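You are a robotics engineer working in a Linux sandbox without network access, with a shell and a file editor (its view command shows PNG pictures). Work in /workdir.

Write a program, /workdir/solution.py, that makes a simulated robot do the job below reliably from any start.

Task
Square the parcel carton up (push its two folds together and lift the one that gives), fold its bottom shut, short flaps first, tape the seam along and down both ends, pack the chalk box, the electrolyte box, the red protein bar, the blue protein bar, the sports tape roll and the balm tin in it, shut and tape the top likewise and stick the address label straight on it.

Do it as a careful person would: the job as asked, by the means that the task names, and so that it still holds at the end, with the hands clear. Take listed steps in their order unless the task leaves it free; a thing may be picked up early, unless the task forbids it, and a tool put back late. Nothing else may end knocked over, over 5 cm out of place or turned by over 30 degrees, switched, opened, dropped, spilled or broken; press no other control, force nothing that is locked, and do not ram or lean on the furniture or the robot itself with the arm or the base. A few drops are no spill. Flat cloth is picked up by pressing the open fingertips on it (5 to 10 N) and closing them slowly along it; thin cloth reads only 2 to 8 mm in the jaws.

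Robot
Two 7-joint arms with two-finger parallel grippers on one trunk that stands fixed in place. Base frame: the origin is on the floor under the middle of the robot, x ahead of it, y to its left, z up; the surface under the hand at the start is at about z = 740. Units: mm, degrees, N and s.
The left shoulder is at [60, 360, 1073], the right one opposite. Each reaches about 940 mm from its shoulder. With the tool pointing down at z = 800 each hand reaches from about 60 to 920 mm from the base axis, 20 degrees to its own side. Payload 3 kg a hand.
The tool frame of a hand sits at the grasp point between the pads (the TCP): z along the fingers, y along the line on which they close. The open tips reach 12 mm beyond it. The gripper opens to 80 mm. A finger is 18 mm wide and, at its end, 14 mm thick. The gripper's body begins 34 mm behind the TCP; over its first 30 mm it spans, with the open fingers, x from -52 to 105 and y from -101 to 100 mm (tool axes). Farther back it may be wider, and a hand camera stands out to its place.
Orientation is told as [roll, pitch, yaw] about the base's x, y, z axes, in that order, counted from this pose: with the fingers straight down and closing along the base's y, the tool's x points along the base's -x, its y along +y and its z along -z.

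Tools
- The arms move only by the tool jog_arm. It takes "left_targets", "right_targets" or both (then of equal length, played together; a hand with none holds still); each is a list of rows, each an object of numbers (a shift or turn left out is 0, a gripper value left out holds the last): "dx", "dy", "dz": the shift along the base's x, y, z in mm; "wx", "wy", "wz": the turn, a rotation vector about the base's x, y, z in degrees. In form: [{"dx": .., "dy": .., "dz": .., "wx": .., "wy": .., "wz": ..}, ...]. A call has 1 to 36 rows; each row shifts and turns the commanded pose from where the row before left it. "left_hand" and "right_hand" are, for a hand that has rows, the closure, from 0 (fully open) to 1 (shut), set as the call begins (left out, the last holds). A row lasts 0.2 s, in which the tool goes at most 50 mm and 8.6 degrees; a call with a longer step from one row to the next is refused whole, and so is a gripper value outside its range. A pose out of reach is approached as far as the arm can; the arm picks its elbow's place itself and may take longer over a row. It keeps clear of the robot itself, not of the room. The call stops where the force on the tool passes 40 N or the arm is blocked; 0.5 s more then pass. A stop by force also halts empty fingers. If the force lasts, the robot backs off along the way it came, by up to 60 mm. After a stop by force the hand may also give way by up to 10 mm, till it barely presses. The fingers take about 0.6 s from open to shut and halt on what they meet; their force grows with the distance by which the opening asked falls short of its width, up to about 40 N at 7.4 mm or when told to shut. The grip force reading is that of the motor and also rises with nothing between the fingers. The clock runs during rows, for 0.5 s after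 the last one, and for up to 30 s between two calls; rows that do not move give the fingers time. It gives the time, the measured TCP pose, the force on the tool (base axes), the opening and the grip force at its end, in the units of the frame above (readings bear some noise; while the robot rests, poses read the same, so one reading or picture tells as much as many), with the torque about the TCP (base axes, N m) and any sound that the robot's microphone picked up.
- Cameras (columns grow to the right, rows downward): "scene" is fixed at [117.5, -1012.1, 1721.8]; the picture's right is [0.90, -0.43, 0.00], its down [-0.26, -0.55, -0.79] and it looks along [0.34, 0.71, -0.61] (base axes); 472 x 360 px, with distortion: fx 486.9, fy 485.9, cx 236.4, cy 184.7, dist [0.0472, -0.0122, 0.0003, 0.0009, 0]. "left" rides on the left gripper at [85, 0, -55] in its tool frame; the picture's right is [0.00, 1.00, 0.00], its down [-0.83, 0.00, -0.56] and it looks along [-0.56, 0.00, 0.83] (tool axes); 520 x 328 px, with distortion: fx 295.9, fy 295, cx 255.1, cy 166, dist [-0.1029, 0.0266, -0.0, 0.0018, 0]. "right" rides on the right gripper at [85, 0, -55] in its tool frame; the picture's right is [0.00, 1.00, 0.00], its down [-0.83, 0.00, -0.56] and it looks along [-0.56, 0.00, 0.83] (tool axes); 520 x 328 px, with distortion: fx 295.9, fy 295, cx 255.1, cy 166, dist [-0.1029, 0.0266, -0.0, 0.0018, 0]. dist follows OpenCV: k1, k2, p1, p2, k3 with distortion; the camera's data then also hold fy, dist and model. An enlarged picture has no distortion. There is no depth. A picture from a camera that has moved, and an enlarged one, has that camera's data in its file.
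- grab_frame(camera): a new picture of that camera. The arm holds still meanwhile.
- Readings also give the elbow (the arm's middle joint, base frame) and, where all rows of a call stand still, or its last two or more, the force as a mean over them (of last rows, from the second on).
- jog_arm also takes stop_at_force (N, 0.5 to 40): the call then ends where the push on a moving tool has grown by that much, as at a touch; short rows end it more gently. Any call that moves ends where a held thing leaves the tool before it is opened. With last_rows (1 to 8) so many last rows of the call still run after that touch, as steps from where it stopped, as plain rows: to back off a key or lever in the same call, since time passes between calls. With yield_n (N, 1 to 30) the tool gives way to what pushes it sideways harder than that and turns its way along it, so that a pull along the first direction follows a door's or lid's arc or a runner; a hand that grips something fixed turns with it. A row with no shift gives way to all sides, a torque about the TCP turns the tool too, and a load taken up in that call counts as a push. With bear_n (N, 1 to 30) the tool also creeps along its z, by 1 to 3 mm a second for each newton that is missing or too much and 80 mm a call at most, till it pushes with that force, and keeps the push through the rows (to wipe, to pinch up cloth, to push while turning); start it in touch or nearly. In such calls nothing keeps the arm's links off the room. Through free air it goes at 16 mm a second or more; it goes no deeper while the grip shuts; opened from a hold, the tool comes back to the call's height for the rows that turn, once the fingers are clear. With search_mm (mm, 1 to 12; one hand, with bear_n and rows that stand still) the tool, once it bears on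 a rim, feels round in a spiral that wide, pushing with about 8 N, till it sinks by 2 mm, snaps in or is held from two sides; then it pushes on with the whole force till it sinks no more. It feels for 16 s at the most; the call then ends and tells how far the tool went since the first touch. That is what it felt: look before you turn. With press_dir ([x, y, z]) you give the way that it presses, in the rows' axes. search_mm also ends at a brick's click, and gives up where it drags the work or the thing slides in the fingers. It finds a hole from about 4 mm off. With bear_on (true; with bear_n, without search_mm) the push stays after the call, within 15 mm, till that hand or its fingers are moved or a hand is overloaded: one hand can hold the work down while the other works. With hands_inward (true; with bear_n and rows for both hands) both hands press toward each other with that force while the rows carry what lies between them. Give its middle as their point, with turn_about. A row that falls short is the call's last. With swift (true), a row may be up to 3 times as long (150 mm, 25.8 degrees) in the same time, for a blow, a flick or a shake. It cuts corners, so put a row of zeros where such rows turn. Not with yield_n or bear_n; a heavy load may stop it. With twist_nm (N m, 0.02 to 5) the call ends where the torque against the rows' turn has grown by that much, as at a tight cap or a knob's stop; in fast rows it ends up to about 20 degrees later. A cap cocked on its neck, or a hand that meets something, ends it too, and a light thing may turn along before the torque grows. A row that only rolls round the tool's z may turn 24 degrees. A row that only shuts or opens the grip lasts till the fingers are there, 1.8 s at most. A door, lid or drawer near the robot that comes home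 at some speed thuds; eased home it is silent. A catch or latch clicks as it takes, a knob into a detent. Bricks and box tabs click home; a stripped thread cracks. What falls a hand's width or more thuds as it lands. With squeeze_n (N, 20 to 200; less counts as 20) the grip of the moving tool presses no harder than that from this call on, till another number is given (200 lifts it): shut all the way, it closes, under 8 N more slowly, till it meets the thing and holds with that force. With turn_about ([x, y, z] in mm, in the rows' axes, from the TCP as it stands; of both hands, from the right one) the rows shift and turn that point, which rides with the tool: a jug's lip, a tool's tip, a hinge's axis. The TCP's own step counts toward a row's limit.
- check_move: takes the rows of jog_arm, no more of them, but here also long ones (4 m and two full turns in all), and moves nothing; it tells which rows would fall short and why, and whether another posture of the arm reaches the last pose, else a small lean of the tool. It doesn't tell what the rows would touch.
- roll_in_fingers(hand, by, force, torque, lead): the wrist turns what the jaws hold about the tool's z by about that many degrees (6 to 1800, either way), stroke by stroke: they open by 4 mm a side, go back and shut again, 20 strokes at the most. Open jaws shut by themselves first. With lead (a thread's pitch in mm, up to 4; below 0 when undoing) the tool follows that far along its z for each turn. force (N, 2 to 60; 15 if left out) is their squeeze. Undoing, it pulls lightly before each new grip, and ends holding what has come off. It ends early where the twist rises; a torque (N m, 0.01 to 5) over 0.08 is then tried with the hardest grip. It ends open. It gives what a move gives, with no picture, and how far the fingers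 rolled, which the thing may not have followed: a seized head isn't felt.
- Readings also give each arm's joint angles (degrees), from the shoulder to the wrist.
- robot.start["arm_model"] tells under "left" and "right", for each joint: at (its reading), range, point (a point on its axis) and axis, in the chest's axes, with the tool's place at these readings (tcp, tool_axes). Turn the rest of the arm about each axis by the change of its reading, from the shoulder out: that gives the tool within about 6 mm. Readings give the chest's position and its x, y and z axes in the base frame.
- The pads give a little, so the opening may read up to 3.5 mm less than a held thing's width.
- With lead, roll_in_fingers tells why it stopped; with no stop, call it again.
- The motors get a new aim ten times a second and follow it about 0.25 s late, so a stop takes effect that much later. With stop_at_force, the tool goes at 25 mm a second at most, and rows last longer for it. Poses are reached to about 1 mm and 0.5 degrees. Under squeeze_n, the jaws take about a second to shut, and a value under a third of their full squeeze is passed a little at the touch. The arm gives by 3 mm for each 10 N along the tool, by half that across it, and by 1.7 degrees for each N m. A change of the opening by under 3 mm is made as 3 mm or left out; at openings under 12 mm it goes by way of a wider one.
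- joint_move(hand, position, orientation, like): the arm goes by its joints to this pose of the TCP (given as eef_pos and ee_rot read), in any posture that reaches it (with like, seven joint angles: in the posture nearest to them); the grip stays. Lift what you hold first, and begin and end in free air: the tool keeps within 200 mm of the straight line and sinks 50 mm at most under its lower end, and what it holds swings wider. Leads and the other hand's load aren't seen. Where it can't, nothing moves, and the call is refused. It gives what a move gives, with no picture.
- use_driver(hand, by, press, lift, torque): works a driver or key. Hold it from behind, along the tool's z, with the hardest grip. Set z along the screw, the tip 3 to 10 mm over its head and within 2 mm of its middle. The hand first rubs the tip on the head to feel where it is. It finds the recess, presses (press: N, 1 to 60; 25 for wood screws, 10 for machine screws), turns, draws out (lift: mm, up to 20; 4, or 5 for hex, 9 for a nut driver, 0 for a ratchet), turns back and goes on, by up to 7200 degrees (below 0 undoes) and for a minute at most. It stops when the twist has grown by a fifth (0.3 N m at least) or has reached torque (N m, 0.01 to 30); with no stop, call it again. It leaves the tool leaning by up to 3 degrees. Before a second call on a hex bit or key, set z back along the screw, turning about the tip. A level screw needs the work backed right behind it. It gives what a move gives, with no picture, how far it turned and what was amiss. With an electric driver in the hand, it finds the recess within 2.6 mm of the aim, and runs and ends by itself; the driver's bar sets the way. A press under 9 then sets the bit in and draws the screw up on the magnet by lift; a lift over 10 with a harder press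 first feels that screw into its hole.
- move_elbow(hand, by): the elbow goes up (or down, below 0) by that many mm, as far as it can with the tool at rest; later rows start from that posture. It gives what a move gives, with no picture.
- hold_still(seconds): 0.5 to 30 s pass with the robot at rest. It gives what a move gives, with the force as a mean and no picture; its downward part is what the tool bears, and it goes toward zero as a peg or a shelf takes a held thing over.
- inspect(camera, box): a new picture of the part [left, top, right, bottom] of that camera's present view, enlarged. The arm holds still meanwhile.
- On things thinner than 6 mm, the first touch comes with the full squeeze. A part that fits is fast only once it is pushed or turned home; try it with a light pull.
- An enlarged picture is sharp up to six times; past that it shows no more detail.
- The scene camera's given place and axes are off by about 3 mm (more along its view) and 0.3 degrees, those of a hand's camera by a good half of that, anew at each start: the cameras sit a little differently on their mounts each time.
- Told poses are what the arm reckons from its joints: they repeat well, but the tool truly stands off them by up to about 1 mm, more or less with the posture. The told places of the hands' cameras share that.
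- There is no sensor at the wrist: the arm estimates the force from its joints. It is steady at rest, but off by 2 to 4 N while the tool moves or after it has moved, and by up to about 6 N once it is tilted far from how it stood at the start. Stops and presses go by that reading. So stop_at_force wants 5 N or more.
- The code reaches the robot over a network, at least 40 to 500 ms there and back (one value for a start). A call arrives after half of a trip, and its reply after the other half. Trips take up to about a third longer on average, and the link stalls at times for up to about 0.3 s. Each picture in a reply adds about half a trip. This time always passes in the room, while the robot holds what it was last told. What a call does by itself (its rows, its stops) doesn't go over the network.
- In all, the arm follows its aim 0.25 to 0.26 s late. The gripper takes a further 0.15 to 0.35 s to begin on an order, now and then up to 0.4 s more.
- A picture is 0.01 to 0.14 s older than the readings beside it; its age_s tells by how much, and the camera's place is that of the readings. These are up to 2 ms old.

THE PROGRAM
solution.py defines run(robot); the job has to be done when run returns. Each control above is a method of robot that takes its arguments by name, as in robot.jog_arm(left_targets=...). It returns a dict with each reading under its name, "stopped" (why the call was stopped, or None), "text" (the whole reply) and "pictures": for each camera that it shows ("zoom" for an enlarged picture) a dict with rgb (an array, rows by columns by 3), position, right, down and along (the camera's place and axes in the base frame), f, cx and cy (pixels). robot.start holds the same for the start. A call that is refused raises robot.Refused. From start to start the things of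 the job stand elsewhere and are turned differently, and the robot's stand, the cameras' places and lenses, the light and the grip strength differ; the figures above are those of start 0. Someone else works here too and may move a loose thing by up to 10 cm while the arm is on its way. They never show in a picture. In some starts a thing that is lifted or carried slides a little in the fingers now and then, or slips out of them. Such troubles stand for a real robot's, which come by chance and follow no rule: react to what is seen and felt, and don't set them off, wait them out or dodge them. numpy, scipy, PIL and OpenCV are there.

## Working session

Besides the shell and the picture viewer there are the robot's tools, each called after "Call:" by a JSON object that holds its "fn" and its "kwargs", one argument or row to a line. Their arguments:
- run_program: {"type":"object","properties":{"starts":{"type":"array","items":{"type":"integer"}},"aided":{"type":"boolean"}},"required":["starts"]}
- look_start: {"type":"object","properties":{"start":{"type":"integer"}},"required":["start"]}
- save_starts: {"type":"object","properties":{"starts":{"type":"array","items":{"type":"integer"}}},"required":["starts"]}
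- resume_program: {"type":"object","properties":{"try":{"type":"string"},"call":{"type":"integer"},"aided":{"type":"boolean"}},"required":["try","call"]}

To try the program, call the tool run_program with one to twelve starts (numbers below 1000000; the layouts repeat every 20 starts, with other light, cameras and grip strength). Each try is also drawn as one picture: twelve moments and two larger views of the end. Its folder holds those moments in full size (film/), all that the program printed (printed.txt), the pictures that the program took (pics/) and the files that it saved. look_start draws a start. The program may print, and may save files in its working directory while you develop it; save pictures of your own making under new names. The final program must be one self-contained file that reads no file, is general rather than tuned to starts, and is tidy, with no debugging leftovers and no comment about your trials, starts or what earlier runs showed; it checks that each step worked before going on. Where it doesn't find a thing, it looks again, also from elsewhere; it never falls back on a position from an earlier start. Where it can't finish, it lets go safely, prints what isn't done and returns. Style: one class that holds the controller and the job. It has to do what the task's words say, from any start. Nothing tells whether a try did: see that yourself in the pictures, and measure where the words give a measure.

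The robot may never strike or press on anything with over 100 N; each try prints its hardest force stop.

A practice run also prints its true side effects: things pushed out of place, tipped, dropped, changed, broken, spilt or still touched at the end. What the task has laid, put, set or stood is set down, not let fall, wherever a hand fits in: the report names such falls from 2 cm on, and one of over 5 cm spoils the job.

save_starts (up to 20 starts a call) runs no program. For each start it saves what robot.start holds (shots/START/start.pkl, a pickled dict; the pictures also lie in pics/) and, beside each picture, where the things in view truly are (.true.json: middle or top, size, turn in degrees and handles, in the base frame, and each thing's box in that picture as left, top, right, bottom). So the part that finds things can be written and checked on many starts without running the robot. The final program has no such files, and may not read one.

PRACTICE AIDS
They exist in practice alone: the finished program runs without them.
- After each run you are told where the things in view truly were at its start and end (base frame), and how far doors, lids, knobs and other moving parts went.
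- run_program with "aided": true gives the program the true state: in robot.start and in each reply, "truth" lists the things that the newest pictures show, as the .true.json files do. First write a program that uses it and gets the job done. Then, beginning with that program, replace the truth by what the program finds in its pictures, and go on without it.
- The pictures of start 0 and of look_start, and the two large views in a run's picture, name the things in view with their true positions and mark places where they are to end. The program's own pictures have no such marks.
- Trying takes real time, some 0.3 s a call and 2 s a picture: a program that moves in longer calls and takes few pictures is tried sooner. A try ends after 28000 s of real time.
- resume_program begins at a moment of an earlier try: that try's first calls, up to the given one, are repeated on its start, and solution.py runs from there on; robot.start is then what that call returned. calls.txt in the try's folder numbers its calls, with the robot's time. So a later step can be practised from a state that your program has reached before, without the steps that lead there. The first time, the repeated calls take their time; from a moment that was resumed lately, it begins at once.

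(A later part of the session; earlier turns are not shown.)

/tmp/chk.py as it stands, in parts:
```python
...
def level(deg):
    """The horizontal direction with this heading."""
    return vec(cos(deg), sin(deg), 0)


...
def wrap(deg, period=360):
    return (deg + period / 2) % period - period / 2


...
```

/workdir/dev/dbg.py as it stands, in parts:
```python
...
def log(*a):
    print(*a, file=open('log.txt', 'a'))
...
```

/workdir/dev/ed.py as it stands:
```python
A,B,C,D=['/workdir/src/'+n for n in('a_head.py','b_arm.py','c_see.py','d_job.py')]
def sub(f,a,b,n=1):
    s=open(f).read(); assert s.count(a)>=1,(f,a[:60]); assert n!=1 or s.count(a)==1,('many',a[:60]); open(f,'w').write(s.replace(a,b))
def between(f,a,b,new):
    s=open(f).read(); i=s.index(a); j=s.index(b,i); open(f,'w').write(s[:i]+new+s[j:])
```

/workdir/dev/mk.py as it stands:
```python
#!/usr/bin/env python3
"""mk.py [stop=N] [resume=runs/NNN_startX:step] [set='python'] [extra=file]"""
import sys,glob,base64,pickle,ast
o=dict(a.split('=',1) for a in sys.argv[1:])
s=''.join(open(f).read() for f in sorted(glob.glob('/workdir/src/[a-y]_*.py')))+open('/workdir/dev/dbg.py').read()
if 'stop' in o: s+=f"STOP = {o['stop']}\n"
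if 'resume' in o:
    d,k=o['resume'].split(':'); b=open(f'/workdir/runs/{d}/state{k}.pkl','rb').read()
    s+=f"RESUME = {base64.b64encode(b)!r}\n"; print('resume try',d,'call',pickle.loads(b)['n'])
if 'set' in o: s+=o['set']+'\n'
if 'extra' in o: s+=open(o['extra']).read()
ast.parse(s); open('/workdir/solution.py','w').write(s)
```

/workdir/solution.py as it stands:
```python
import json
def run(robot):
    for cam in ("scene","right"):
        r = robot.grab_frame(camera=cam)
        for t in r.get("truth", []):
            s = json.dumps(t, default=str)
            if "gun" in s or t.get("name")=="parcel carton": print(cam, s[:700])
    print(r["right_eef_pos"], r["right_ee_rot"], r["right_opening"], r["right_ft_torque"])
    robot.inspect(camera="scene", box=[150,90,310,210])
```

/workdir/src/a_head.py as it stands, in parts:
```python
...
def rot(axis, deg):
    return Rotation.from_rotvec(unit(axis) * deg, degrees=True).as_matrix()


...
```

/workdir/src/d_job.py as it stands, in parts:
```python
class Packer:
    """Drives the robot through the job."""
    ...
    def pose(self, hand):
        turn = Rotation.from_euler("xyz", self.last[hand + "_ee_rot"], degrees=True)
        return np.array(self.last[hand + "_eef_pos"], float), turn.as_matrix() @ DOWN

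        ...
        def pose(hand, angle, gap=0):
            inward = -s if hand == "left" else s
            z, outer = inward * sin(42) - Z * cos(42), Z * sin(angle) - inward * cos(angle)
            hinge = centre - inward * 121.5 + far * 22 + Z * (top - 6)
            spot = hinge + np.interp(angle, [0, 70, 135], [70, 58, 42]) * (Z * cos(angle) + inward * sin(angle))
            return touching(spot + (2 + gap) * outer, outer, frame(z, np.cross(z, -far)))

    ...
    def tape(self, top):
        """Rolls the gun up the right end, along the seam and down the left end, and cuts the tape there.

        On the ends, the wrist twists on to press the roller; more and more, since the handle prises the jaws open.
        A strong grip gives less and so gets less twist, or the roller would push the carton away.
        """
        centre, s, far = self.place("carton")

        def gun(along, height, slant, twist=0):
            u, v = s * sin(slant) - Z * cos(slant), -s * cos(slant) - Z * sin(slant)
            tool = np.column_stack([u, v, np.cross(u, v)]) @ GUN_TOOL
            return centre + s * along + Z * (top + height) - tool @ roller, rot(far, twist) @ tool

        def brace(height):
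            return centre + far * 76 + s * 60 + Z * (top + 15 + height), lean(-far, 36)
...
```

Call:
{"fn": "resume_program", "kwargs": {
  "try": "109_start228",
  "call": 216,
  "aided": true
}}

```text
start 228: the program crashed; ended at 416 s after 2 calls; force stops 0; side effects: starter back bottom is still touched; parcel gun is still touched; picture: runs/110_start228/film.png
truly, at the start (base frame, mm): parcel carton middle [661.0, 30.0, 742.0], turned -117.0 degrees; chalk box middle [561.0, 460.0, 757.0], turned -175.0 degrees; parcel carton inside top [621.0, 50.0, 828.0], turned -117.0 degrees; electrolyte box middle [722.0, 309.0, 753.0], turned 175.0 degrees; red protein bar middle [549.0, 341.0, 749.0], turned 23.0 degrees; blue protein bar middle [822.0, 171.0, 749.0], turned -81.0 degrees; sports tape roll middle [732.0, 475.0, 752.0], turned 108.0 degrees; balm tin middle [500.0, 251.0, 751.0], turned -15.0 degrees; address label middle [794.0, -465.0, 815.0], turned -93.0 degrees; parcel carton back wall middle [584.0, -121.0, 752.0], turned to 178.0 degrees (shut 90.0, open 0.0); parcel carton back bottom flap middle [500.0, -79.0, 752.0], turned to 0.0 degrees (shut 90.0, open 0.0); parcel carton right wall middle [568.0, -153.0, 745.0], turned to 2.0 degrees (shut 90.0, open 0.0); parcel carton right bottom flap middle [488.0, -112.0, 745.0], turned to -0.0 degrees (shut 90.0, open 0.0); parcel carton back top flap middle [667.0, -164.0, 752.0], turned to 0.0 degrees (shut 90.0, open 0.0); parcel carton right top flap middle [648.0, -193.0, 745.0], turned to -0.0 degrees (shut 90.0, open 0.0); parcel carton front bottom flap middle [577.0, 73.0, 742.0], turned to 0.0 degrees (shut 90.0, open 0.0)
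truly, at the end (base frame, mm): parcel carton middle [503.0, -89.0, 876.0], turned -62.0 degrees; chalk box middle [561.0, 460.0, 757.0], turned -175.0 degrees; parcel carton inside top [579.0, -48.0, 921.0], turned -62.0 degrees; electrolyte box middle [722.0, 309.0, 753.0], turned 175.0 degrees; red protein bar middle [549.0, 341.0, 749.0], turned 23.0 degrees; blue protein bar middle [847.0, 211.0, 749.0], turned -67.0 degrees; sports tape roll middle [732.0, 475.0, 752.0], turned 108.0 degrees; balm tin middle [500.0, 251.0, 751.0], turned -15.0 degrees; address label middle [794.0, -465.0, 815.0], turned -93.0 degrees; parcel carton back bottom flap middle [618.0, -27.0, 927.0], turned to 90.3 degrees (shut 90.0, open 0.0); red tape gun middle [472.0, 129.0, 1009.0], turned -67.0 degrees; parcel carton left bottom flap middle [542.0, 22.0, 923.0], turned to 90.0 degrees (shut 90.0, open 0.0); parcel carton back wall middle [656.0, -7.0, 876.0], turned to 90.1 degrees (shut 90.0, open 0.0); parcel carton left wall middle [522.0, 60.0, 876.0], turned to 89.9 degrees (shut 90.0, open 0.0); parcel carton front bottom flap middle [541.0, -68.0, 927.0], turned to 90.3 degrees (shut 90.0, open 0.0); parcel carton right bottom flap middle [616.0, -117.0, 923.0], turned to 90.0 degrees (shut 90.0, open 0.0)
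truly, parts that move: parcel carton back wall turns from 90 (shut) to 0 (open) degrees: 178 at the start, 47 to 178 on the way, 90.1 at the end; parcel carton back bottom flap turns from 90 (shut) to 0 (open) degrees: 0 at the start, -2.1 to 90.3 on the way, 90.3 at the end; parcel carton right wall turns from 90 (shut) to 0 (open) degrees: 2 at the start, 2 to 133 on the way, 89.9 at the end; parcel carton right bottom flap turns from 90 (shut) to 0 (open) degrees: -0 at the start, -0 to 120 on the way, 90 at the end; parcel carton back top flap turns from 90 (shut) to 0 (open) degrees: 0 at the start, 0 to 0 on the way, 0 at the end; parcel carton right top flap turns from 90 (shut) to 0 (open) degrees: -0 at the start, -0 to -0 on the way, -0 at the end; parcel carton front bottom flap turns from 90 (shut) to 0 (open) degrees: 0 at the start, -1.5 to 90.3 on the way, 90.3 at the end; parcel carton left wall turns from 90 (shut) to 0 (open) degrees: 2 at the start, 2 to 133 on the way, 89.9 at the end
scene {"name": "parcel carton", "centre": [503.0, -89.0, 876.0], "size": [240.0, 101.0, 4.0], "yaw": -62.0, "tilt": 90, "foot_top_z": [826.0, 927.0]}
scene {"name": "red tape gun", "centre": [472.0, 129.0, 1009.0], "size": [307.0, 125.0, 58.0], "yaw": -67.0, "tilt": 92, "foot_top_z": [858.0, 1160.0], "handles": [[442.0, 203.0, 1060.0]]}
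right {"name": "parcel carton", "centre": [503.0, -89.0, 876.0], "size": [240.0, 101.0, 4.0], "yaw": -62.0, "tilt": 90, "foot_top_z": [826.0, 927.0]}
right {"name": "red tape gun", "centre": [472.0, 129.0, 1009.0], "size": [307.0, 125.0, 58.0], "yaw": -67.0, "tilt": 92, "foot_top_z": [858.0, 1160.0], "handles": [[442.0, 203.0, 1060.0]]}
Traceback (most recent call last):
  File "solution.py", line 8, in run
    print(r["right_eef_pos"], r["right_ee_rot"], r["right_opening"], r["right_ft_torque"])
          ~^^^^^^^^^^^^^^^^^
KeyError: 'right_eef_pos'
```

```bash
cd /workdir; sed -n 1,41p dev/dbg.py | cut -c1-220; sed -n 56,75p dev/dbg.py | cut -c1-260; grep -h lifted runs/10[2-9]_start*/log.txt -m1 -H | sed -E 's/runs.(...)_start([0-9]+).*g([0-9]+).*/\3:\2/' | sort -u | tr '\n' ' '
```

```text
# ---- DEBUG ----
import json, time, pickle, base64, traceback
from PIL import Image
ARM_MODEL = {'left': {'at': [1.29, -12.35, 0.11, 143.59, -0.06, 48.71, 1.34], 'range': [[-164.0, 164.0], [-99.0, 99.0], [-164.0, 164.0], [6.0, 174.0], [-164.0, 164.0], [-33.0, 179.0], [-209.0, 119.0]], 'point': [[60.0, 3
MAXT = 4; PICS = True; JOINTS = (); STOP = None; RESUME = None; TORQUE = ()
PAL = dict(table=(60,90,110),grey=(128,128,128),card=(190,140,90),red=(255,0,0),green=(0,200,0),blue=(0,0,255),purple=(170,0,220),yellow=(255,255,0),orange=(255,130,0),white=(255,255,255),black=(0,0,0),hidden=(255,170,20
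SHAPES = dict(FLAT=FLAT, LYING=LYING_TUBE, STANDING=STANDING_TUBE, SIDE=ON_ITS_SIDE, **{f'{n}{t}': d[t] for n, d in dict(OPEN=OPEN, HALF=HALF_OPEN, SHUT=SHUT).items() for t in d})
def shape_name(t): return [n for n, s in SHAPES.items() if s is t][0]
def log(*a):
    print(*a, file=open('log.txt', 'a'))
class Stop(BaseException): pass
class Proxy:
    def __init__(s, r): s.r = r; s.n = 0; s.start = r.start; s.Refused = r.Refused; s.heard = []; s.T = {}
    def __getattr__(s, name):
        def call(**k):
            s.n += 1
            try: rep = getattr(s.r, name)(**k)
            except s.Refused as w: log('   refused', name, str(w)[:100]); raise
            s.heard += [l.split(':', 1)[-1].strip() for l in rep['text'].split('\n') if 'heard' in l]
            if name == 'grab_frame': s.T = {t['name']: t for t in rep.get('truth', [])}
            if rep['stopped'] and not k.get('stop_at_force'): log('   STOPPED #%d' % s.n, name, rep['stopped'][:150])
            return rep
        return call
def _keep(pic, name):
    Image.fromarray(pic['rgb']).save(f'{name}.png')
    json.dump({k: (v.tolist() if isinstance(v, np.ndarray) else v) for k, v in pic.items() if k != 'rgb'}, open(f'{name}.json', 'w'))
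def _state(self):
    return dict(n=self.robot.n, cameras=self.cameras, poses=self.poses, shape=shape_name(self.things['carton']), site=self.site, loads={h: tuple(l) for h, l in self.loads.items()}, aim=self.aim,
                extra={k: v for k, v in vars(self).items() if k not in ('robot', 'last', 'arms', 'aim', 'loads', 'cameras', 'things', 'poses', 'site', 'raw', 'steps', 'truths', 'pic')}, model=self.robot.start['arm_model'
def _trace(self, tag, cam='scene'):
    self.k = getattr(self, 'k', 0) + 1
    if tag.startswith('=='):
        self.step = getattr(self, 'step', -1) + 1
        pickle.dump(_state(self), open(f'state{self.step}.pkl', 'wb'))
        log(tag, 'step', self.step, '#%d' % self.robot.n, 't%.0f' % self.last['clock'])
        if STOP is not None and self.step >= STOP: raise Stop
        return
    T = {}
    if PICS and cam:
    if s == 'FLAT' and 'parcel carton' in T:
        t = T['parcel carton']; return 'err %.1f %.1f %.1f' % (*(pose[:2] - t['centre'][:2] - 85 * level(t['yaw'])[:2]), wrap(pose[2] - t['yaw'], 90))
    if s[:4] in ('OPEN', 'HALF', 'SHUT'):
        for n, t in T.items():
            if 'flap' in n and 'pivot' in t:
                ax = unit(vec(*t['axis'][:2], 0)); long = n.split()[2] in ('front', 'back'); nr = np.cross(ax, Z)
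                cs.append(min([vec(*t['pivot'][:2], 0) + k * nr * (87 if long else 121.5) for k in (1, -1)], key=lambda p: np.linalg.norm(p[:2] - pose[:2])))
                if long: ss.append(wrap(pose[2] - heading(ax), 180))
        if cs: return 'err %.1f %.1f %.1f' % (*(pose[:2] - np.mean(cs, 0)[:2]), np.mean(ss) if ss else np.nan)
    return ' '.join('%.0f' % t['now'] for n, t in T.items() if 'now' in t and 'flap' not in n)
def _seen(self, name, matches, views):
    self.k = getattr(self, 'k', 0) + 1
    quality, pose, thing = max(matches, key=lambda m: m[0])
    if name in self.fallen:
        log('      forms', *['%.2f' % max([m[0] for m in matches if m[2] is f] + [0]) for f in FORMS[name]], *[(t['centre'], t['yaw'], t['tilt']) for n, t in self.truths.items() if n.endswith(name)])
    log(f'{self.k}   see', shape_name(thing) if name == 'carton' else name, 'q%.2f' % quality, None if pose is None else pose.round().astype(int).tolist(), '' if pose is None else _true(self, name, pose), '' if quality >= thing.least else 'FAIL')
    if len(views) <= 2:
        ims = []
        for v in views:
            im = np.array([PAL[c] for c in COLOURS], np.uint8)[v.colour]; raw = self.raw.get(id(v.colour), im).copy()
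21:181 21:228 21:42 23:237 23:239 24:245 26:242 27:238 29:194 32:166 34:246 35:240 36:111 37:241 38:167 40:235 40:244 42:177 42:193 42:229 42:232 42:243 43:213 44:180 45:149 45:230 45:236 
```

```bash
cd /workdir && cat > dev/e_lat.py <<'E'

_tr = Packer.trace
def _lat(self, tag, cam='scene'):
    w = tag.split()[0]
    if w in ('wall', 'up', 'felt', 'top', 'end', 'corner', 'down', 'cut', 'away') and 'right' in self.loads and self.loads['right'].name == 'tape gun':
        T = {t['name']: t for t in self.robot.r.grab_frame(camera='scene').get('truth', [])}
        self.robot.n += 1
        if 'red tape gun' in T and 'parcel carton' in T:
            c, g = T['parcel carton'], T['red tape gun']
            walls = [vec(*T[n]['centre']) for n in ('parcel carton', 'parcel carton back wall') if n in T]
            yaw = wrap(c['yaw'] - SEAM, 180) + SEAM
            far = level(yaw - 90); mid = min([vec(*c['centre']) + k * far * 86.5 for k in (1, -1)], key=lambda p: np.linalg.norm(p[:2] - self.poses['carton'][:2]))
            a, b = (vec(*g['centre']) - mid) @ far, (vec(*g['handles'][0]) - mid) @ far
            log('LAT', w, '%.0f' % (a + (a - b) * 141.5 / 93.5), '%.0f' % ((self.pose('right')[0] - mid) @ far), g['tilt'] - 90)
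    _tr(self, tag, cam)
Packer.trace = _lat
E
python3 dev/mk.py stop=6 extra=dev/e_lat.py
```

```text
(no output)
```

Call:
{"fn": "run_program", "kwargs": {
  "starts": [228,245,237,242,246,232],
  "aided": true
}}

```text
start 228: the program ran to its end; ended at 457 s after 248 calls; force stops 0; side effects: none; picture: runs/111_start228/film.png
truly, at the start (base frame, mm): parcel carton middle [661.0, 30.0, 742.0], turned -117.0 degrees; chalk box middle [561.0, 460.0, 757.0], turned -175.0 degrees; parcel carton inside top [621.0, 50.0, 828.0], turned -117.0 degrees; electrolyte box middle [722.0, 309.0, 753.0], turned 175.0 degrees; red protein bar middle [549.0, 341.0, 749.0], turned 23.0 degrees; blue protein bar middle [822.0, 171.0, 749.0], turned -81.0 degrees; sports tape roll middle [732.0, 475.0, 752.0], turned 108.0 degrees; balm tin middle [500.0, 251.0, 751.0], turned -15.0 degrees; address label middle [794.0, -465.0, 815.0], turned -93.0 degrees; parcel carton back wall middle [584.0, -121.0, 752.0], turned to 178.0 degrees (shut 90.0, open 0.0); parcel carton back bottom flap middle [500.0, -79.0, 752.0], turned to 0.0 degrees (shut 90.0, open 0.0); parcel carton right wall middle [568.0, -153.0, 745.0], turned to 2.0 degrees (shut 90.0, open 0.0); parcel carton right bottom flap middle [488.0, -112.0, 745.0], turned to -0.0 degrees (shut 90.0, open 0.0); parcel carton back top flap middle [667.0, -164.0, 752.0], turned to 0.0 degrees (shut 90.0, open 0.0); parcel carton right top flap middle [648.0, -193.0, 745.0], turned to -0.0 degrees (shut 90.0, open 0.0); parcel carton front bottom flap middle [577.0, 73.0, 742.0], turned to 0.0 degrees (shut 90.0, open 0.0)
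truly, at the end (base frame, mm): parcel carton middle [503.0, -85.0, 876.0], turned -63.0 degrees; chalk box middle [561.0, 460.0, 757.0], turned -175.0 degrees; parcel carton inside top [580.0, -46.0, 921.0], turned -63.0 degrees; electrolyte box middle [722.0, 309.0, 753.0], turned 175.0 degrees; red protein bar middle [549.0, 341.0, 749.0], turned 23.0 degrees; blue protein bar middle [846.0, 210.0, 749.0], turned -63.0 degrees; sports tape roll middle [732.0, 475.0, 752.0], turned 108.0 degrees; balm tin middle [500.0, 251.0, 751.0], turned -15.0 degrees; address label middle [794.0, -465.0, 815.0], turned -93.0 degrees; parcel carton left bottom flap middle [544.0, 24.0, 923.0], turned to 90.0 degrees (shut 90.0, open 0.0); parcel carton right bottom flap middle [616.0, -115.0, 923.0], turned to 90.0 degrees (shut 90.0, open 0.0); parcel carton left wall middle [525.0, 63.0, 876.0], turned to 89.9 degrees (shut 90.0, open 0.0); parcel carton right wall middle [636.0, -154.0, 876.0], turned to 89.9 degrees (shut 90.0, open 0.0); parcel carton front bottom flap middle [541.0, -66.0, 927.0], turned to 90.2 degrees (shut 90.0, open 0.0); parcel carton back bottom flap middle [619.0, -26.0, 927.0], turned to 90.3 degrees (shut 90.0, open 0.0); parcel carton back wall middle [657.0, -6.0, 876.0], turned to 90.1 degrees (shut 90.0, open 0.0)
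truly, parts that move: parcel carton back wall turns from 90 (shut) to 0 (open) degrees: 178 at the start, 47 to 178 on the way, 90.1 at the end; parcel carton back bottom flap turns from 90 (shut) to 0 (open) degrees: 0 at the start, -2.1 to 90.3 on the way, 90.3 at the end; parcel carton right wall turns from 90 (shut) to 0 (open) degrees: 2 at the start, 2 to 133 on the way, 89.9 at the end; parcel carton right bottom flap turns from 90 (shut) to 0 (open) degrees: -0 at the start, -0 to 120.2 on the way, 90 at the end; parcel carton back top flap turns from 90 (shut) to 0 (open) degrees: 0 at the start, 0 to 1.6 on the way, 1.2 at the end; parcel carton right top flap turns from 90 (shut) to 0 (open) degrees: -0 at the start, -0 to -0 on the way, -0 at the end; parcel carton front bottom flap turns from 90 (shut) to 0 (open) degrees: 0 at the start, -1.4 to 90.3 on the way, 90.2 at the end; parcel carton left wall turns from 90 (shut) to 0 (open) degrees: 2 at the start, 2 to 133 on the way, 89.9 at the end

start 245: the program ran to its end; ended at 727 s after 345 calls; force stops 0; side effects: none; picture: runs/111_start245/film.png
truly, at the start (base frame, mm): parcel carton middle [620.0, 30.0, 742.0], turned -96.0 degrees; chalk box middle [808.0, 212.0, 757.0], turned 80.0 degrees; parcel carton inside top [575.0, 35.0, 828.0], turned -96.0 degrees; electrolyte box middle [538.0, 422.0, 753.0], turned -69.0 degrees; red protein bar middle [535.0, 228.0, 749.0], turned 115.0 degrees; blue protein bar middle [708.0, 267.0, 749.0], turned -101.0 degrees; sports tape roll middle [645.0, 424.0, 752.0], turned -83.0 degrees; balm tin middle [727.0, 390.0, 751.0], turned 159.0 degrees; address label middle [633.0, -514.0, 815.0], turned -107.0 degrees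; parcel carton back bottom flap middle [508.0, -129.0, 752.0], turned to 0.0 degrees (shut 90.0, open 0.0); parcel carton front bottom flap middle [526.0, 40.0, 742.0], turned to 0.0 degrees (shut 90.0, open 0.0); parcel carton back wall middle [602.0, -139.0, 752.0], turned to 178.0 degrees (shut 90.0, open 0.0); parcel carton left bottom flap middle [534.0, 74.0, 749.0], turned to 0.0 degrees (shut 90.0, open 0.0); parcel carton left wall middle [623.0, 65.0, 749.0], turned to 2.0 degrees (shut 90.0, open 0.0); parcel carton back top flap middle [695.0, -149.0, 752.0], turned to 0.0 degrees (shut 90.0, open 0.0); parcel carton front top flap middle [713.0, 20.0, 742.0], turned to 0.0 degrees (shut 90.0, open 0.0)
truly, at the end (base frame, mm): parcel carton middle [505.0, -77.0, 876.0], turned -62.0 degrees; chalk box middle [808.0, 212.0, 757.0], turned 80.0 degrees; parcel carton inside top [581.0, -36.0, 921.0], turned -62.0 degrees; electrolyte box middle [538.0, 422.0, 753.0], turned -69.0 degrees; red protein bar middle [535.0, 228.0, 749.0], turned 115.0 degrees; blue protein bar middle [708.0, 267.0, 749.0], turned -101.0 degrees; sports tape roll middle [645.0, 424.0, 752.0], turned -83.0 degrees; balm tin middle [727.0, 390.0, 751.0], turned 159.0 degrees; address label middle [633.0, -514.0, 815.0], turned -107.0 degrees; parcel carton left bottom flap middle [544.0, 33.0, 923.0], turned to 90.0 degrees (shut 90.0, open 0.0); parcel carton right bottom flap middle [619.0, -105.0, 923.0], turned to 90.0 degrees (shut 90.0, open 0.0); parcel carton left wall middle [524.0, 71.0, 876.0], turned to 89.8 degrees (shut 90.0, open 0.0); parcel carton right wall middle [640.0, -143.0, 876.0], turned to 89.8 degrees (shut 90.0, open 0.0); parcel carton front bottom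 flap middle [543.0, -56.0, 927.0], turned to 90.2 degrees (shut 90.0, open 0.0); parcel carton back bottom flap middle [620.0, -15.0, 927.0], turned to 90.2 degrees (shut 90.0, open 0.0); parcel carton back wall middle [658.0, 5.0, 876.0], turned to 90.2 degrees (shut 90.0, open 0.0)
truly, parts that move: parcel carton back bottom flap turns from 90 (shut) to 0 (open) degrees: 0 at the start, -2.2 to 90.3 on the way, 90.2 at the end; parcel carton front bottom flap turns from 90 (shut) to 0 (open) degrees: 0 at the start, -2.1 to 90.3 on the way, 90.2 at the end; parcel carton back wall turns from 90 (shut) to 0 (open) degrees: 178 at the start, 47.1 to 178 on the way, 90.2 at the end; parcel carton left bottom flap turns from 90 (shut) to 0 (open) degrees: 0 at the start, 0 to 120.7 on the way, 90 at the end; parcel carton left wall turns from 90 (shut) to 0 (open) degrees: 2 at the start, 2 to 132.9 on the way, 89.8 at the end; parcel carton back top flap turns from 90 (shut) to 0 (open) degrees: 0 at the start, 0 to 2.6 on the way, 1.9 at the end; parcel carton front top flap turns from 90 (shut) to 0 (open) degrees: 0 at the start, 0 to 0 on the way, 0 at the end; parcel carton right wall turns from 90 (shut) to 0 (open) degrees: 2 at the start, 2 to 132.9 on the way, 89.8 at the end
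Trouble in trying to tape the bottom: the strip is not whole

start 237: the program ran to its end; ended at 475 s after 256 calls; force stops 0; side effects: none; picture: runs/111_start237/film.png
truly, at the start (base frame, mm): parcel carton middle [537.0, 99.0, 742.0], turned -93.0 degrees; chalk box middle [700.0, 521.0, 757.0], turned 96.0 degrees; parcel carton inside top [492.0, 101.0, 828.0], turned -93.0 degrees; electrolyte box middle [640.0, 416.0, 753.0], turned 168.0 degrees; red protein bar middle [500.0, 342.0, 749.0], turned -165.0 degrees; blue protein bar middle [442.0, 434.0, 749.0], turned -62.0 degrees; sports tape roll middle [656.0, 265.0, 752.0], turned -57.0 degrees; balm tin middle [532.0, 481.0, 751.0], turned 86.0 degrees; address label middle [645.0, -463.0, 815.0], turned -73.0 degrees; parcel carton back wall middle [527.0, -71.0, 752.0], turned to 178.0 degrees (shut 90.0, open 0.0); parcel carton back bottom flap middle [433.0, -65.0, 752.0], turned to 0.0 degrees (shut 90.0, open 0.0); parcel carton right wall middle [525.0, -106.0, 745.0], turned to 2.0 degrees (shut 90.0, open 0.0); parcel carton back top flap middle [620.0, -76.0, 752.0], turned to 0.0 degrees (shut 90.0, open 0.0); parcel carton right bottom flap middle [435.0, -101.0, 745.0], turned to -0.0 degrees (shut 90.0, open 0.0); parcel carton right top flap middle [614.0, -111.0, 745.0], turned to -0.0 degrees (shut 90.0, open 0.0); parcel carton left wall middle [539.0, 134.0, 749.0], turned to 2.0 degrees (shut 90.0, open 0.0)
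truly, at the end (base frame, mm): parcel carton middle [453.0, -66.0, 876.0], turned -61.0 degrees; chalk box middle [700.0, 521.0, 757.0], turned 96.0 degrees; parcel carton inside top [529.0, -24.0, 921.0], turned -61.0 degrees; electrolyte box middle [640.0, 416.0, 753.0], turned 168.0 degrees; red protein bar middle [500.0, 342.0, 749.0], turned -165.0 degrees; blue protein bar middle [442.0, 434.0, 749.0], turned -62.0 degrees; sports tape roll middle [656.0, 265.0, 752.0], turned -57.0 degrees; balm tin middle [532.0, 481.0, 751.0], turned 86.0 degrees; address label middle [645.0, -463.0, 815.0], turned -73.0 degrees; parcel carton left bottom flap middle [492.0, 45.0, 923.0], turned to 90.0 degrees (shut 90.0, open 0.0); parcel carton right bottom flap middle [567.0, -93.0, 923.0], turned to 90.0 degrees (shut 90.0, open 0.0); parcel carton right wall middle [588.0, -131.0, 876.0], turned to 89.9 degrees (shut 90.0, open 0.0); parcel carton left wall middle [471.0, 83.0, 876.0], turned to 89.9 degrees (shut 90.0, open 0.0); parcel carton front bottom flap middle [491.0, -45.0, 927.0], turned to 90.2 degrees (shut 90.0, open 0.0); parcel carton back bottom flap middle [568.0, -3.0, 927.0], turned to 90.2 degrees (shut 90.0, open 0.0); parcel carton back wall middle [606.0, 18.0, 876.0], turned to 90.1 degrees (shut 90.0, open 0.0)
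truly, parts that move: parcel carton back wall turns from 90 (shut) to 0 (open) degrees: 178 at the start, 47.2 to 178 on the way, 90.1 at the end; parcel carton back bottom flap turns from 90 (shut) to 0 (open) degrees: 0 at the start, -1.8 to 90.2 on the way, 90.2 at the end; parcel carton right wall turns from 90 (shut) to 0 (open) degrees: 2 at the start, 2 to 132.8 on the way, 89.9 at the end; parcel carton back top flap turns from 90 (shut) to 0 (open) degrees: 0 at the start, -0.1 to 1.5 on the way, 1.4 at the end; parcel carton right bottom flap turns from 90 (shut) to 0 (open) degrees: -0 at the start, -0.1 to 120.3 on the way, 90 at the end; parcel carton right top flap turns from 90 (shut) to 0 (open) degrees: -0 at the start, -0 to -0 on the way, -0 at the end; parcel carton left wall turns from 90 (shut) to 0 (open) degrees: 2 at the start, 2 to 132.8 on the way, 89.9 at the end; parcel carton left top flap turns from 90 (shut) to 0 (open) degrees: 0 at the start, 0 to 0 on the way, 0 at the end

start 242: the program ran to its end; ended at 463 s after 251 calls; force stops 0; side effects: none; picture: runs/111_start242/film.png
truly, at the start (base frame, mm): parcel carton middle [638.0, 65.0, 742.0], turned -90.0 degrees; chalk box middle [781.0, 230.0, 757.0], turned -137.0 degrees; parcel carton inside top [593.0, 65.0, 828.0], turned -90.0 degrees; electrolyte box middle [664.0, 394.0, 753.0], turned -116.0 degrees; red protein bar middle [500.0, 233.0, 749.0], turned -135.0 degrees; blue protein bar middle [462.0, 345.0, 749.0], turned 85.0 degrees; sports tape roll middle [777.0, 352.0, 752.0], turned -139.0 degrees; balm tin middle [608.0, 276.0, 751.0], turned 174.0 degrees; address label middle [713.0, -465.0, 815.0], turned -90.0 degrees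; parcel carton back bottom flap middle [544.0, -105.0, 752.0], turned to 0.0 degrees (shut 90.0, open 0.0); parcel carton right bottom flap middle [548.0, -140.0, 745.0], turned to -0.0 degrees (shut 90.0, open 0.0); parcel carton front bottom flap middle [544.0, 65.0, 742.0], turned to 0.0 degrees (shut 90.0, open 0.0); parcel carton back wall middle [638.0, -105.0, 752.0], turned to 178.0 degrees (shut 90.0, open 0.0); parcel carton left bottom flap middle [548.0, 100.0, 749.0], turned to 0.0 degrees (shut 90.0, open 0.0); parcel carton right wall middle [638.0, -140.0, 745.0], turned to 2.0 degrees (shut 90.0, open 0.0); parcel carton left wall middle [638.0, 100.0, 749.0], turned to 2.0 degrees (shut 90.0, open 0.0)
truly, at the end (base frame, mm): parcel carton middle [503.0, -63.0, 876.0], turned -62.0 degrees; chalk box middle [783.0, 244.0, 757.0], turned -139.0 degrees; parcel carton inside top [580.0, -22.0, 921.0], turned -62.0 degrees; electrolyte box middle [664.0, 394.0, 753.0], turned -116.0 degrees; red protein bar middle [500.0, 233.0, 749.0], turned -135.0 degrees; blue protein bar middle [462.0, 345.0, 749.0], turned 85.0 degrees; sports tape roll middle [777.0, 352.0, 752.0], turned -139.0 degrees; balm tin middle [608.0, 276.0, 751.0], turned 174.0 degrees; address label middle [713.0, -465.0, 815.0], turned -90.0 degrees; parcel carton left bottom flap middle [543.0, 47.0, 923.0], turned to 90.0 degrees (shut 90.0, open 0.0); parcel carton right bottom flap middle [617.0, -92.0, 923.0], turned to 90.0 degrees (shut 90.0, open 0.0); parcel carton left wall middle [523.0, 85.0, 876.0], turned to 89.9 degrees (shut 90.0, open 0.0); parcel carton right wall middle [637.0, -130.0, 876.0], turned to 89.9 degrees (shut 90.0, open 0.0); parcel carton back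 bottom flap middle [619.0, -2.0, 927.0], turned to 90.3 degrees (shut 90.0, open 0.0); parcel carton front bottom flap middle [541.0, -43.0, 927.0], turned to 90.2 degrees (shut 90.0, open 0.0); parcel carton back wall middle [657.0, 18.0, 876.0], turned to 90.1 degrees (shut 90.0, open 0.0)
truly, parts that move: parcel carton back bottom flap turns from 90 (shut) to 0 (open) degrees: 0 at the start, -2.2 to 90.3 on the way, 90.3 at the end; parcel carton right bottom flap turns from 90 (shut) to 0 (open) degrees: -0 at the start, -0.3 to 120 on the way, 90 at the end; parcel carton front bottom flap turns from 90 (shut) to 0 (open) degrees: 0 at the start, -2.4 to 90.3 on the way, 90.2 at the end; parcel carton back wall turns from 90 (shut) to 0 (open) degrees: 178 at the start, 47 to 178 on the way, 90.1 at the end; parcel carton left bottom flap turns from 90 (shut) to 0 (open) degrees: 0 at the start, -0.5 to 120.2 on the way, 90 at the end; parcel carton right wall turns from 90 (shut) to 0 (open) degrees: 2 at the start, 2 to 133 on the way, 89.9 at the end; parcel carton left wall turns from 90 (shut) to 0 (open) degrees: 2 at the start, 2 to 133 on the way, 89.9 at the end; parcel carton back top flap turns from 90 (shut) to 0 (open) degrees: 0 at the start, 0 to 0.9 on the way, 0.6 at the end

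start 246: the program ran to its end; ended at 500 s after 258 calls; force stops 0; side effects: none; picture: runs/111_start246/film.png
truly, at the start (base frame, mm): parcel carton middle [438.0, 65.0, 742.0], turned -90.0 degrees; chalk box middle [661.0, 186.0, 757.0], turned 110.0 degrees; parcel carton inside top [393.0, 65.0, 828.0], turned -90.0 degrees; electrolyte box middle [588.0, 417.0, 753.0], turned 66.0 degrees; red protein bar middle [304.0, 367.0, 749.0], turned 71.0 degrees; blue protein bar middle [439.0, 227.0, 749.0], turned 19.0 degrees; sports tape roll middle [598.0, 275.0, 752.0], turned 23.0 degrees; balm tin middle [440.0, 392.0, 751.0], turned -114.0 degrees; leaflet middle [807.0, -25.0, 873.0], turned -90.0 degrees; parcel carton back top flap middle [532.0, -105.0, 752.0], turned to 0.0 degrees (shut 90.0, open 0.0); parcel carton front top flap middle [532.0, 65.0, 742.0], turned to 0.0 degrees (shut 90.0, open 0.0); parcel carton left top flap middle [528.0, 100.0, 749.0], turned to 0.0 degrees (shut 90.0, open 0.0); parcel carton left wall middle [438.0, 100.0, 749.0], turned to 2.0 degrees (shut 90.0, open 0.0); parcel carton back wall middle [438.0, -105.0, 752.0], turned to 178.0 degrees (shut 90.0, open 0.0); parcel carton left bottom flap middle [348.0, 100.0, 749.0], turned to 0.0 degrees (shut 90.0, open 0.0); parcel carton front bottom flap middle [344.0, 65.0, 742.0], turned to 0.0 degrees (shut 90.0, open 0.0)
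truly, at the end (base frame, mm): parcel carton middle [400.0, -89.0, 876.0], turned -62.0 degrees; chalk box middle [661.0, 186.0, 757.0], turned 110.0 degrees; parcel carton inside top [476.0, -48.0, 921.0], turned -62.0 degrees; electrolyte box middle [588.0, 417.0, 753.0], turned 66.0 degrees; red protein bar middle [304.0, 367.0, 749.0], turned 71.0 degrees; blue protein bar middle [462.0, 240.0, 749.0], turned 25.0 degrees; sports tape roll middle [598.0, 275.0, 752.0], turned 23.0 degrees; balm tin middle [440.0, 392.0, 751.0], turned -114.0 degrees; address label middle [513.0, -465.0, 815.0], turned -90.0 degrees; parcel carton left bottom flap middle [440.0, 21.0, 923.0], turned to 90.0 degrees (shut 90.0, open 0.0); parcel carton right bottom flap middle [513.0, -118.0, 923.0], turned to 90.0 degrees (shut 90.0, open 0.0); parcel carton left wall middle [420.0, 59.0, 876.0], turned to 89.9 degrees (shut 90.0, open 0.0); parcel carton right wall middle [534.0, -156.0, 876.0], turned to 89.9 degrees (shut 90.0, open 0.0); parcel carton back bottom flap middle [515.0, -28.0, 927.0], turned to 90.3 degrees (shut 90.0, open 0.0); parcel carton front bottom flap middle [438.0, -69.0, 927.0], turned to 90.2 degrees (shut 90.0, open 0.0); parcel carton back wall middle [553.0, -8.0, 876.0], turned to 90.1 degrees (shut 90.0, open 0.0)
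truly, parts that move: parcel carton back top flap turns from 90 (shut) to 0 (open) degrees: 0 at the start, 0 to 1.1 on the way, 0.8 at the end; parcel carton front top flap turns from 90 (shut) to 0 (open) degrees: 0 at the start, 0 to 1.4 on the way, 0.3 at the end; parcel carton left top flap turns from 90 (shut) to 0 (open) degrees: 0 at the start, 0 to 0 on the way, 0 at the end; parcel carton left wall turns from 90 (shut) to 0 (open) degrees: 2 at the start, 2 to 133.1 on the way, 89.9 at the end; parcel carton back wall turns from 90 (shut) to 0 (open) degrees: 178 at the start, 46.9 to 178 on the way, 90.1 at the end; parcel carton left bottom flap turns from 90 (shut) to 0 (open) degrees: 0 at the start, -0.1 to 120.9 on the way, 90 at the end; parcel carton front bottom flap turns from 90 (shut) to 0 (open) degrees: 0 at the start, -2.7 to 90.3 on the way, 90.2 at the end; parcel carton right top flap turns from 90 (shut) to 0 (open) degrees: -0 at the start, -0 to -0 on the way, -0 at the end

start 232: the program ran to its end; ended at 456 s after 248 calls; force stops 0; side effects: none; picture: runs/111_start232/film.png
truly, at the start (base frame, mm): parcel carton middle [588.0, 37.0, 742.0], turned -81.0 degrees; chalk box middle [737.0, 275.0, 757.0], turned -23.0 degrees; parcel carton inside top [544.0, 30.0, 828.0], turned -81.0 degrees; electrolyte box middle [505.0, 341.0, 753.0], turned -173.0 degrees; red protein bar middle [508.0, 217.0, 749.0], turned 21.0 degrees; blue protein bar middle [616.0, 245.0, 749.0], turned -115.0 degrees; sports tape roll middle [565.0, 428.0, 752.0], turned -73.0 degrees; balm tin middle [877.0, 270.0, 751.0], turned 40.0 degrees; address label middle [777.0, -461.0, 815.0], turned -122.0 degrees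; red tape gun middle [682.0, -299.0, 769.0], turned 4.0 degrees; parcel carton back wall middle [616.0, -131.0, 752.0], turned to 178.0 degrees (shut 90.0, open 0.0); parcel carton right wall middle [622.0, -165.0, 745.0], turned to 2.0 degrees (shut 90.0, open 0.0); parcel carton back top flap middle [708.0, -115.0, 752.0], turned to 0.0 degrees (shut 90.0, open 0.0); parcel carton right bottom flap middle [533.0, -180.0, 745.0], turned to -0.0 degrees (shut 90.0, open 0.0); parcel carton back bottom flap middle [523.0, -146.0, 752.0], turned to 0.0 degrees (shut 90.0, open 0.0); parcel carton left bottom flap middle [493.0, 57.0, 749.0], turned to 0.0 degrees (shut 90.0, open 0.0)
truly, at the end (base frame, mm): parcel carton middle [504.0, -65.0, 876.0], turned -62.0 degrees; chalk box middle [737.0, 275.0, 757.0], turned -23.0 degrees; parcel carton inside top [581.0, -25.0, 921.0], turned -62.0 degrees; electrolyte box middle [505.0, 341.0, 753.0], turned -173.0 degrees; blue protein bar middle [645.0, 272.0, 749.0], turned -115.0 degrees; sports tape roll middle [565.0, 428.0, 752.0], turned -73.0 degrees; balm tin middle [877.0, 270.0, 751.0], turned 40.0 degrees; address label middle [777.0, -461.0, 815.0], turned -122.0 degrees; parcel carton left bottom flap middle [545.0, 45.0, 923.0], turned to 90.0 degrees (shut 90.0, open 0.0); parcel carton right bottom flap middle [618.0, -95.0, 923.0], turned to 90.0 degrees (shut 90.0, open 0.0); parcel carton left wall middle [525.0, 83.0, 876.0], turned to 89.9 degrees (shut 90.0, open 0.0); parcel carton right wall middle [638.0, -133.0, 876.0], turned to 89.9 degrees (shut 90.0, open 0.0); parcel carton front bottom flap middle [543.0, -45.0, 927.0], turned to 90.2 degrees (shut 90.0, open 0.0); parcel carton back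 bottom flap middle [620.0, -5.0, 927.0], turned to 90.3 degrees (shut 90.0, open 0.0); parcel carton back wall middle [658.0, 15.0, 876.0], turned to 90.1 degrees (shut 90.0, open 0.0); red tape gun middle [684.0, -299.0, 769.0], turned 4.0 degrees
truly, parts that move: parcel carton back wall turns from 90 (shut) to 0 (open) degrees: 178 at the start, 47.1 to 178 on the way, 90.1 at the end; parcel carton right wall turns from 90 (shut) to 0 (open) degrees: 2 at the start, 2 to 132.9 on the way, 89.9 at the end; parcel carton back top flap turns from 90 (shut) to 0 (open) degrees: 0 at the start, 0 to 1 on the way, 1 at the end; parcel carton right bottom flap turns from 90 (shut) to 0 (open) degrees: -0 at the start, -0.1 to 120.5 on the way, 90 at the end; parcel carton back bottom flap turns from 90 (shut) to 0 (open) degrees: 0 at the start, -1.9 to 90.3 on the way, 90.3 at the end; parcel carton left bottom flap turns from 90 (shut) to 0 (open) degrees: 0 at the start, -0.3 to 120.2 on the way, 90 at the end; parcel carton left wall turns from 90 (shut) to 0 (open) degrees: 2 at the start, 2 to 132.9 on the way, 89.9 at the end; parcel carton front bottom flap turns from 90 (shut) to 0 (open) degrees: 0 at the start, -2.5 to 90.3 on the way, 90.2 at the end
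```

```bash
cd /workdir && for s in 228 245 237 242 246 232; do echo "== $s"; grep -E "^LAT|lifted|inhand|^[0-9]+ tape" runs/111_start$s/log.txt | sed -E 's/^[0-9]+ lifted.* (g[0-9]+).*/\1/; s/^[0-9]+ inhand [0-9.]+ (\[[^]]*\]).*/\1/; s/^[0-9]+ tape (-?[0-9]+) .*/T\1\n@/; s/^LAT //' | tr '\n' ';' | tr '@' '\n'; done
```

```text
== 228
g21;[ 2.2  0.  -7. ];wall 6 -11 4;up 0 -11 3;felt -3 -10 2;top -4 -11 2;end -6 -9 0;corner -7 -8 1;down -23 -10 2;cut -21 -10 -1;away -13 -10 0;T54;
;== 245
g24;[ 2.9  0.  -3. ];T1;
;g24;[ 2.4  0.  -3. ];T50;
;== 237
g23;g23;[ 1.2  0.  -1.8];wall 7 2 2;up 2 0 1;felt 0 1 1;top -0 -2 1;end -4 -3 0;corner -8 -3 0;down -23 -4 2;cut -18 -4 -1;T62;
;== 242
g26;[2.1 0.  1.3];wall 1 -1 1;end -1 3 0;corner -1 3 1;down -16 4 2;cut -11 3 -1;away 0 1 0;T56;
;== 246
g34;g34;[-0.6  0.  -1.1];wall -3 -3 0;up -4 -3 0;felt -4 -3 0;top -4 -2 0;end -2 1 0;corner -1 -0 0;down -9 -1 1;cut -7 0 0;away -1 -1 0;T73;
;== 232
g42;[1.5 0.  2.2];wall 2 3 0;up 4 4 0;felt 2 3 0;top 4 1 0;end -1 -2 0;corner -0 2 0;down -4 1 0;cut 1 2 0;away 1 0 0;T55;
;
```

```bash
cd /workdir && python3 - <<'E'
exec(open('/workdir/dev/ed.py').read())
sub(D,'''            return centre + s * along + Z * (top + height) - tool @ roller, rot(far, twist) @ tool''',
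'''            spot = centre + s * along + far * max(0, -twist - 6) + Z * (top + height)
            return spot - tool @ roller, rot(far, twist) @ tool''')
sub(D,'''        A strong grip gives less and so gets less twist, or the roller would push the carton away.
''','''        A strong grip gives less and so gets less twist, or the roller would push the carton away.
        Between prised jaws the gun swivels off the seam, so the hand goes the other way as the twist grows.
''')
E
grep -n "ASTRAY right" -A75 runs/109_start246/log.txt | cut -c1-200 | sed 's/^[0-9]*-//' | grep -B6 -A4 STOPPED; grep -n "ASTRAY right" -A16 runs/109_start232/log.txt runs/109_start235/log.txt -h | cut -c1-120 | sed 's/^[0-9]*-//' | grep -v "^     left\|^     right"
```

```text
166:ASTRAY right balm tin [ 556. -320.]
TROUBLE pack:1775 Trouble('test')
150 trouble #570 t1031 [661, 20, 792] -63.0 90  L [-2,-1,-2] o79.8 m47 R [0,1,-1] o79.8 m37
151   inside balm tin 0.0000 ('true', -242, -169, 11, -40, 0)
      forms 0.95 0.77 0.00 0.00 ([550.0, -311.0, 751.0], 77.0, 0)
152   see balm tin q0.95 [551, -312, 0] err 0.9 -1.2 13.0 
153   see tape gun q1.00 [560, -439, 62] err 0.1 1.8 0.4 
154   see tape gun q0.99 [560, -440, 63] err 0.2 1.1 1.1 
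155 lifted #599 t1077  L [-1,0,-1] o79.8 m48 R [0,0,-4] o22.1 g42 m39
156 spot 65 30 #599 t1077  L [-1,0,-1] o79.8 m48 R [0,0,-4] o22.1 m39
      forms 0.94 0.77 0.00 0.40 ([550.0, -311.0, 751.0], 77.0, 0)
157   see balm tin q0.94 [551, -312, 0] err 1.3 -0.7 13.0 
158   see balm tin q0.94 [551, -312, 0] err 1.0 -0.8 13.1 
159   see balm tin q0.94 [552, -314, 0] err 1.5 -2.7 13.0 
160   see balm tin q0.89 [554, -318, 0] err 4.3 -7.4 13.0 
-
133:ASTRAY right blue protein bar [ 783. -334.]
TROUBLE pack:1775 Trouble('test')
126 trouble #458 t995 [609, -7, 792] -63.0 90  L [-1,2,1] o79.9 m41 R [-1,0,1] o79.9 m49
127   inside blue protein bar 0.0000 ('true', -362, 142, 9, -36, 0)
      forms 0.87 0.64 ([826.0, -300.0, 749.0], 171.0, 0)
128   see blue protein bar q0.87 [826, -301, -9] err -0.5 -1.2 0.4 
129   see blue protein bar q0.89 [824, -301, -9] err -2.0 -1.2 0.4 
130   see blue protein bar q0.96 [822, -300, -8] err -3.7 0.4 0.5 
131   see blue protein bar q0.87 [826, -299, -7] err -0.3 0.7 1.6 
132 room right -8 #487 t1057  L [0,1,0] o79.9 m41 R [-1,2,1] o58.3 m45
133   see OPEN105 q0.94 [531, -44, 118, 0, 3, 4, 6] err 0.2 1.4 0.7 
134 in right True 4.9 #499 t1088 [609, -6, 792] -63.0 90  L [1,0,0] o79.9 m41 R [-1,1,3] o31.3 m35
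135   inside blue protein bar 0.0319 ('true', 0, -36, 58, 0, 0)
== pack the sports tape roll step 12 #507 t1106
137   see sports tape roll q0.81 [437, 265, 0] err -4.2 -1.3 35.0 
```

```bash
cd /workdir && sed -n '150,176p;205,240p' runs/109_start246/log.txt | cut -c1-170 | grep -v "^     left\|   see \|forms"; grep -n "STOPPED\|True" runs/109_start246/log.txt | head; grep -n "ASTRAY right" -B12 runs/109_start237/log.txt | grep -i "gun"; grep "aside" runs/109_start237/log.txt runs/109_start228/log.txt | cut -c1-100;  grep -h "see label" runs/109_start237/log.txt | head -1
```

```text
141 spot 40 30 #501 t968  L [0,-1,-1] o80.0 m35 R [1,0,-8] o22.1 m44
145 lifted #523 t1016  L [0,-1,1] o80.0 m35 R [0,1,-7] o22.1 g34 m44
146 spot 42 30 #523 t1016  L [0,-1,1] o80.0 m35 R [0,1,-7] o22.1 m44
150 lifted #545 t1064  L [0,-2,1] o80.0 m35 R [0,-1,-6] o22.1 g34 m44
151 spot 40 30 #545 t1064  L [0,-2,1] o80.0 m35 R [0,-1,-6] o22.1 m44
155 lifted #567 t1112  L [-1,0,-1] o80.0 m35 R [1,0,-7] o22.1 g34 m44
156 spot 40 30 #567 t1112  L [-1,0,-1] o80.0 m35 R [1,0,-7] o22.1 m44
161 room right 6 #587 t1148  L [0,0,1] o80.0 m35 R [1,-1,-2] o80.0 m28
ASTRAY right sports tape roll [ 883. -407.]
TROUBLE pack:1775 Trouble('test')
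TROUBLE pack:1769 pick:1827 approach:990 _move2:2095 Trouble('right hand out of reach, approached as far as the arm can: row 2 (row 2: the arm is stretched; short by 32.0
176 trouble #664 t1295 [550, -6, 792] -64.0 90  L [-2,1,0] o80.0 m35 R [0,0,-2] o77.7 m2
     right [899, -403, 838] [0, 80, -11, 25, 12, 65, -5]
177   inside sports tape roll 0.0000 ('true', -513, 216, 12, 3, 180)
      plan right room -87 [ 902. -404.  891.]
TROUBLE pack:1769 pick:1827 approach:989 Trouble('the right arm does not reach')
179 trouble #684 t1345 [550, -6, 792] -64.0 90  L [-1,1,0] o80.0 m35 R [-1,1,-2] o77.7 m54
     right [736, -402, 1113] [5, 26, -11, 76, 4, 82, -6]
180   inside sports tape roll 0.0000 ('true', -513, 216, 12, 3, 180)
      plan right room -34 [ 902. -403.  891.]
TROUBLE pack:1769 pick:1827 approach:990 _move2:2095 Trouble('right hand out of reach, approached as far as the arm can: row 2 (row 2: the arm is stretched; short by 11.0
183 trouble #707 t1400 [550, -6, 792] -64.0 90  L [-1,1,0] o80.0 m35 R [-1,0,-2] o77.9 m5
     right [898, -402, 816] [-2, 80, -4, 28, 5, 62, -4]
end t1412 cpu 148
138:   STOPPED #470 jog_arm stopped in row 3 (left hand): the force on the tool passed its limit at 70 N (the readings are from after the stop); the commanded pose is now the mea
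runs/109_start237/log.txt:18 aside tape gun [ 500. -380.  -53.] #32 t56 kw=178 L [1,-1,-2] o80.0 m36
5   see label q0.98 [645, -464, 17] err -0.1 -0.5 -0.1 
```

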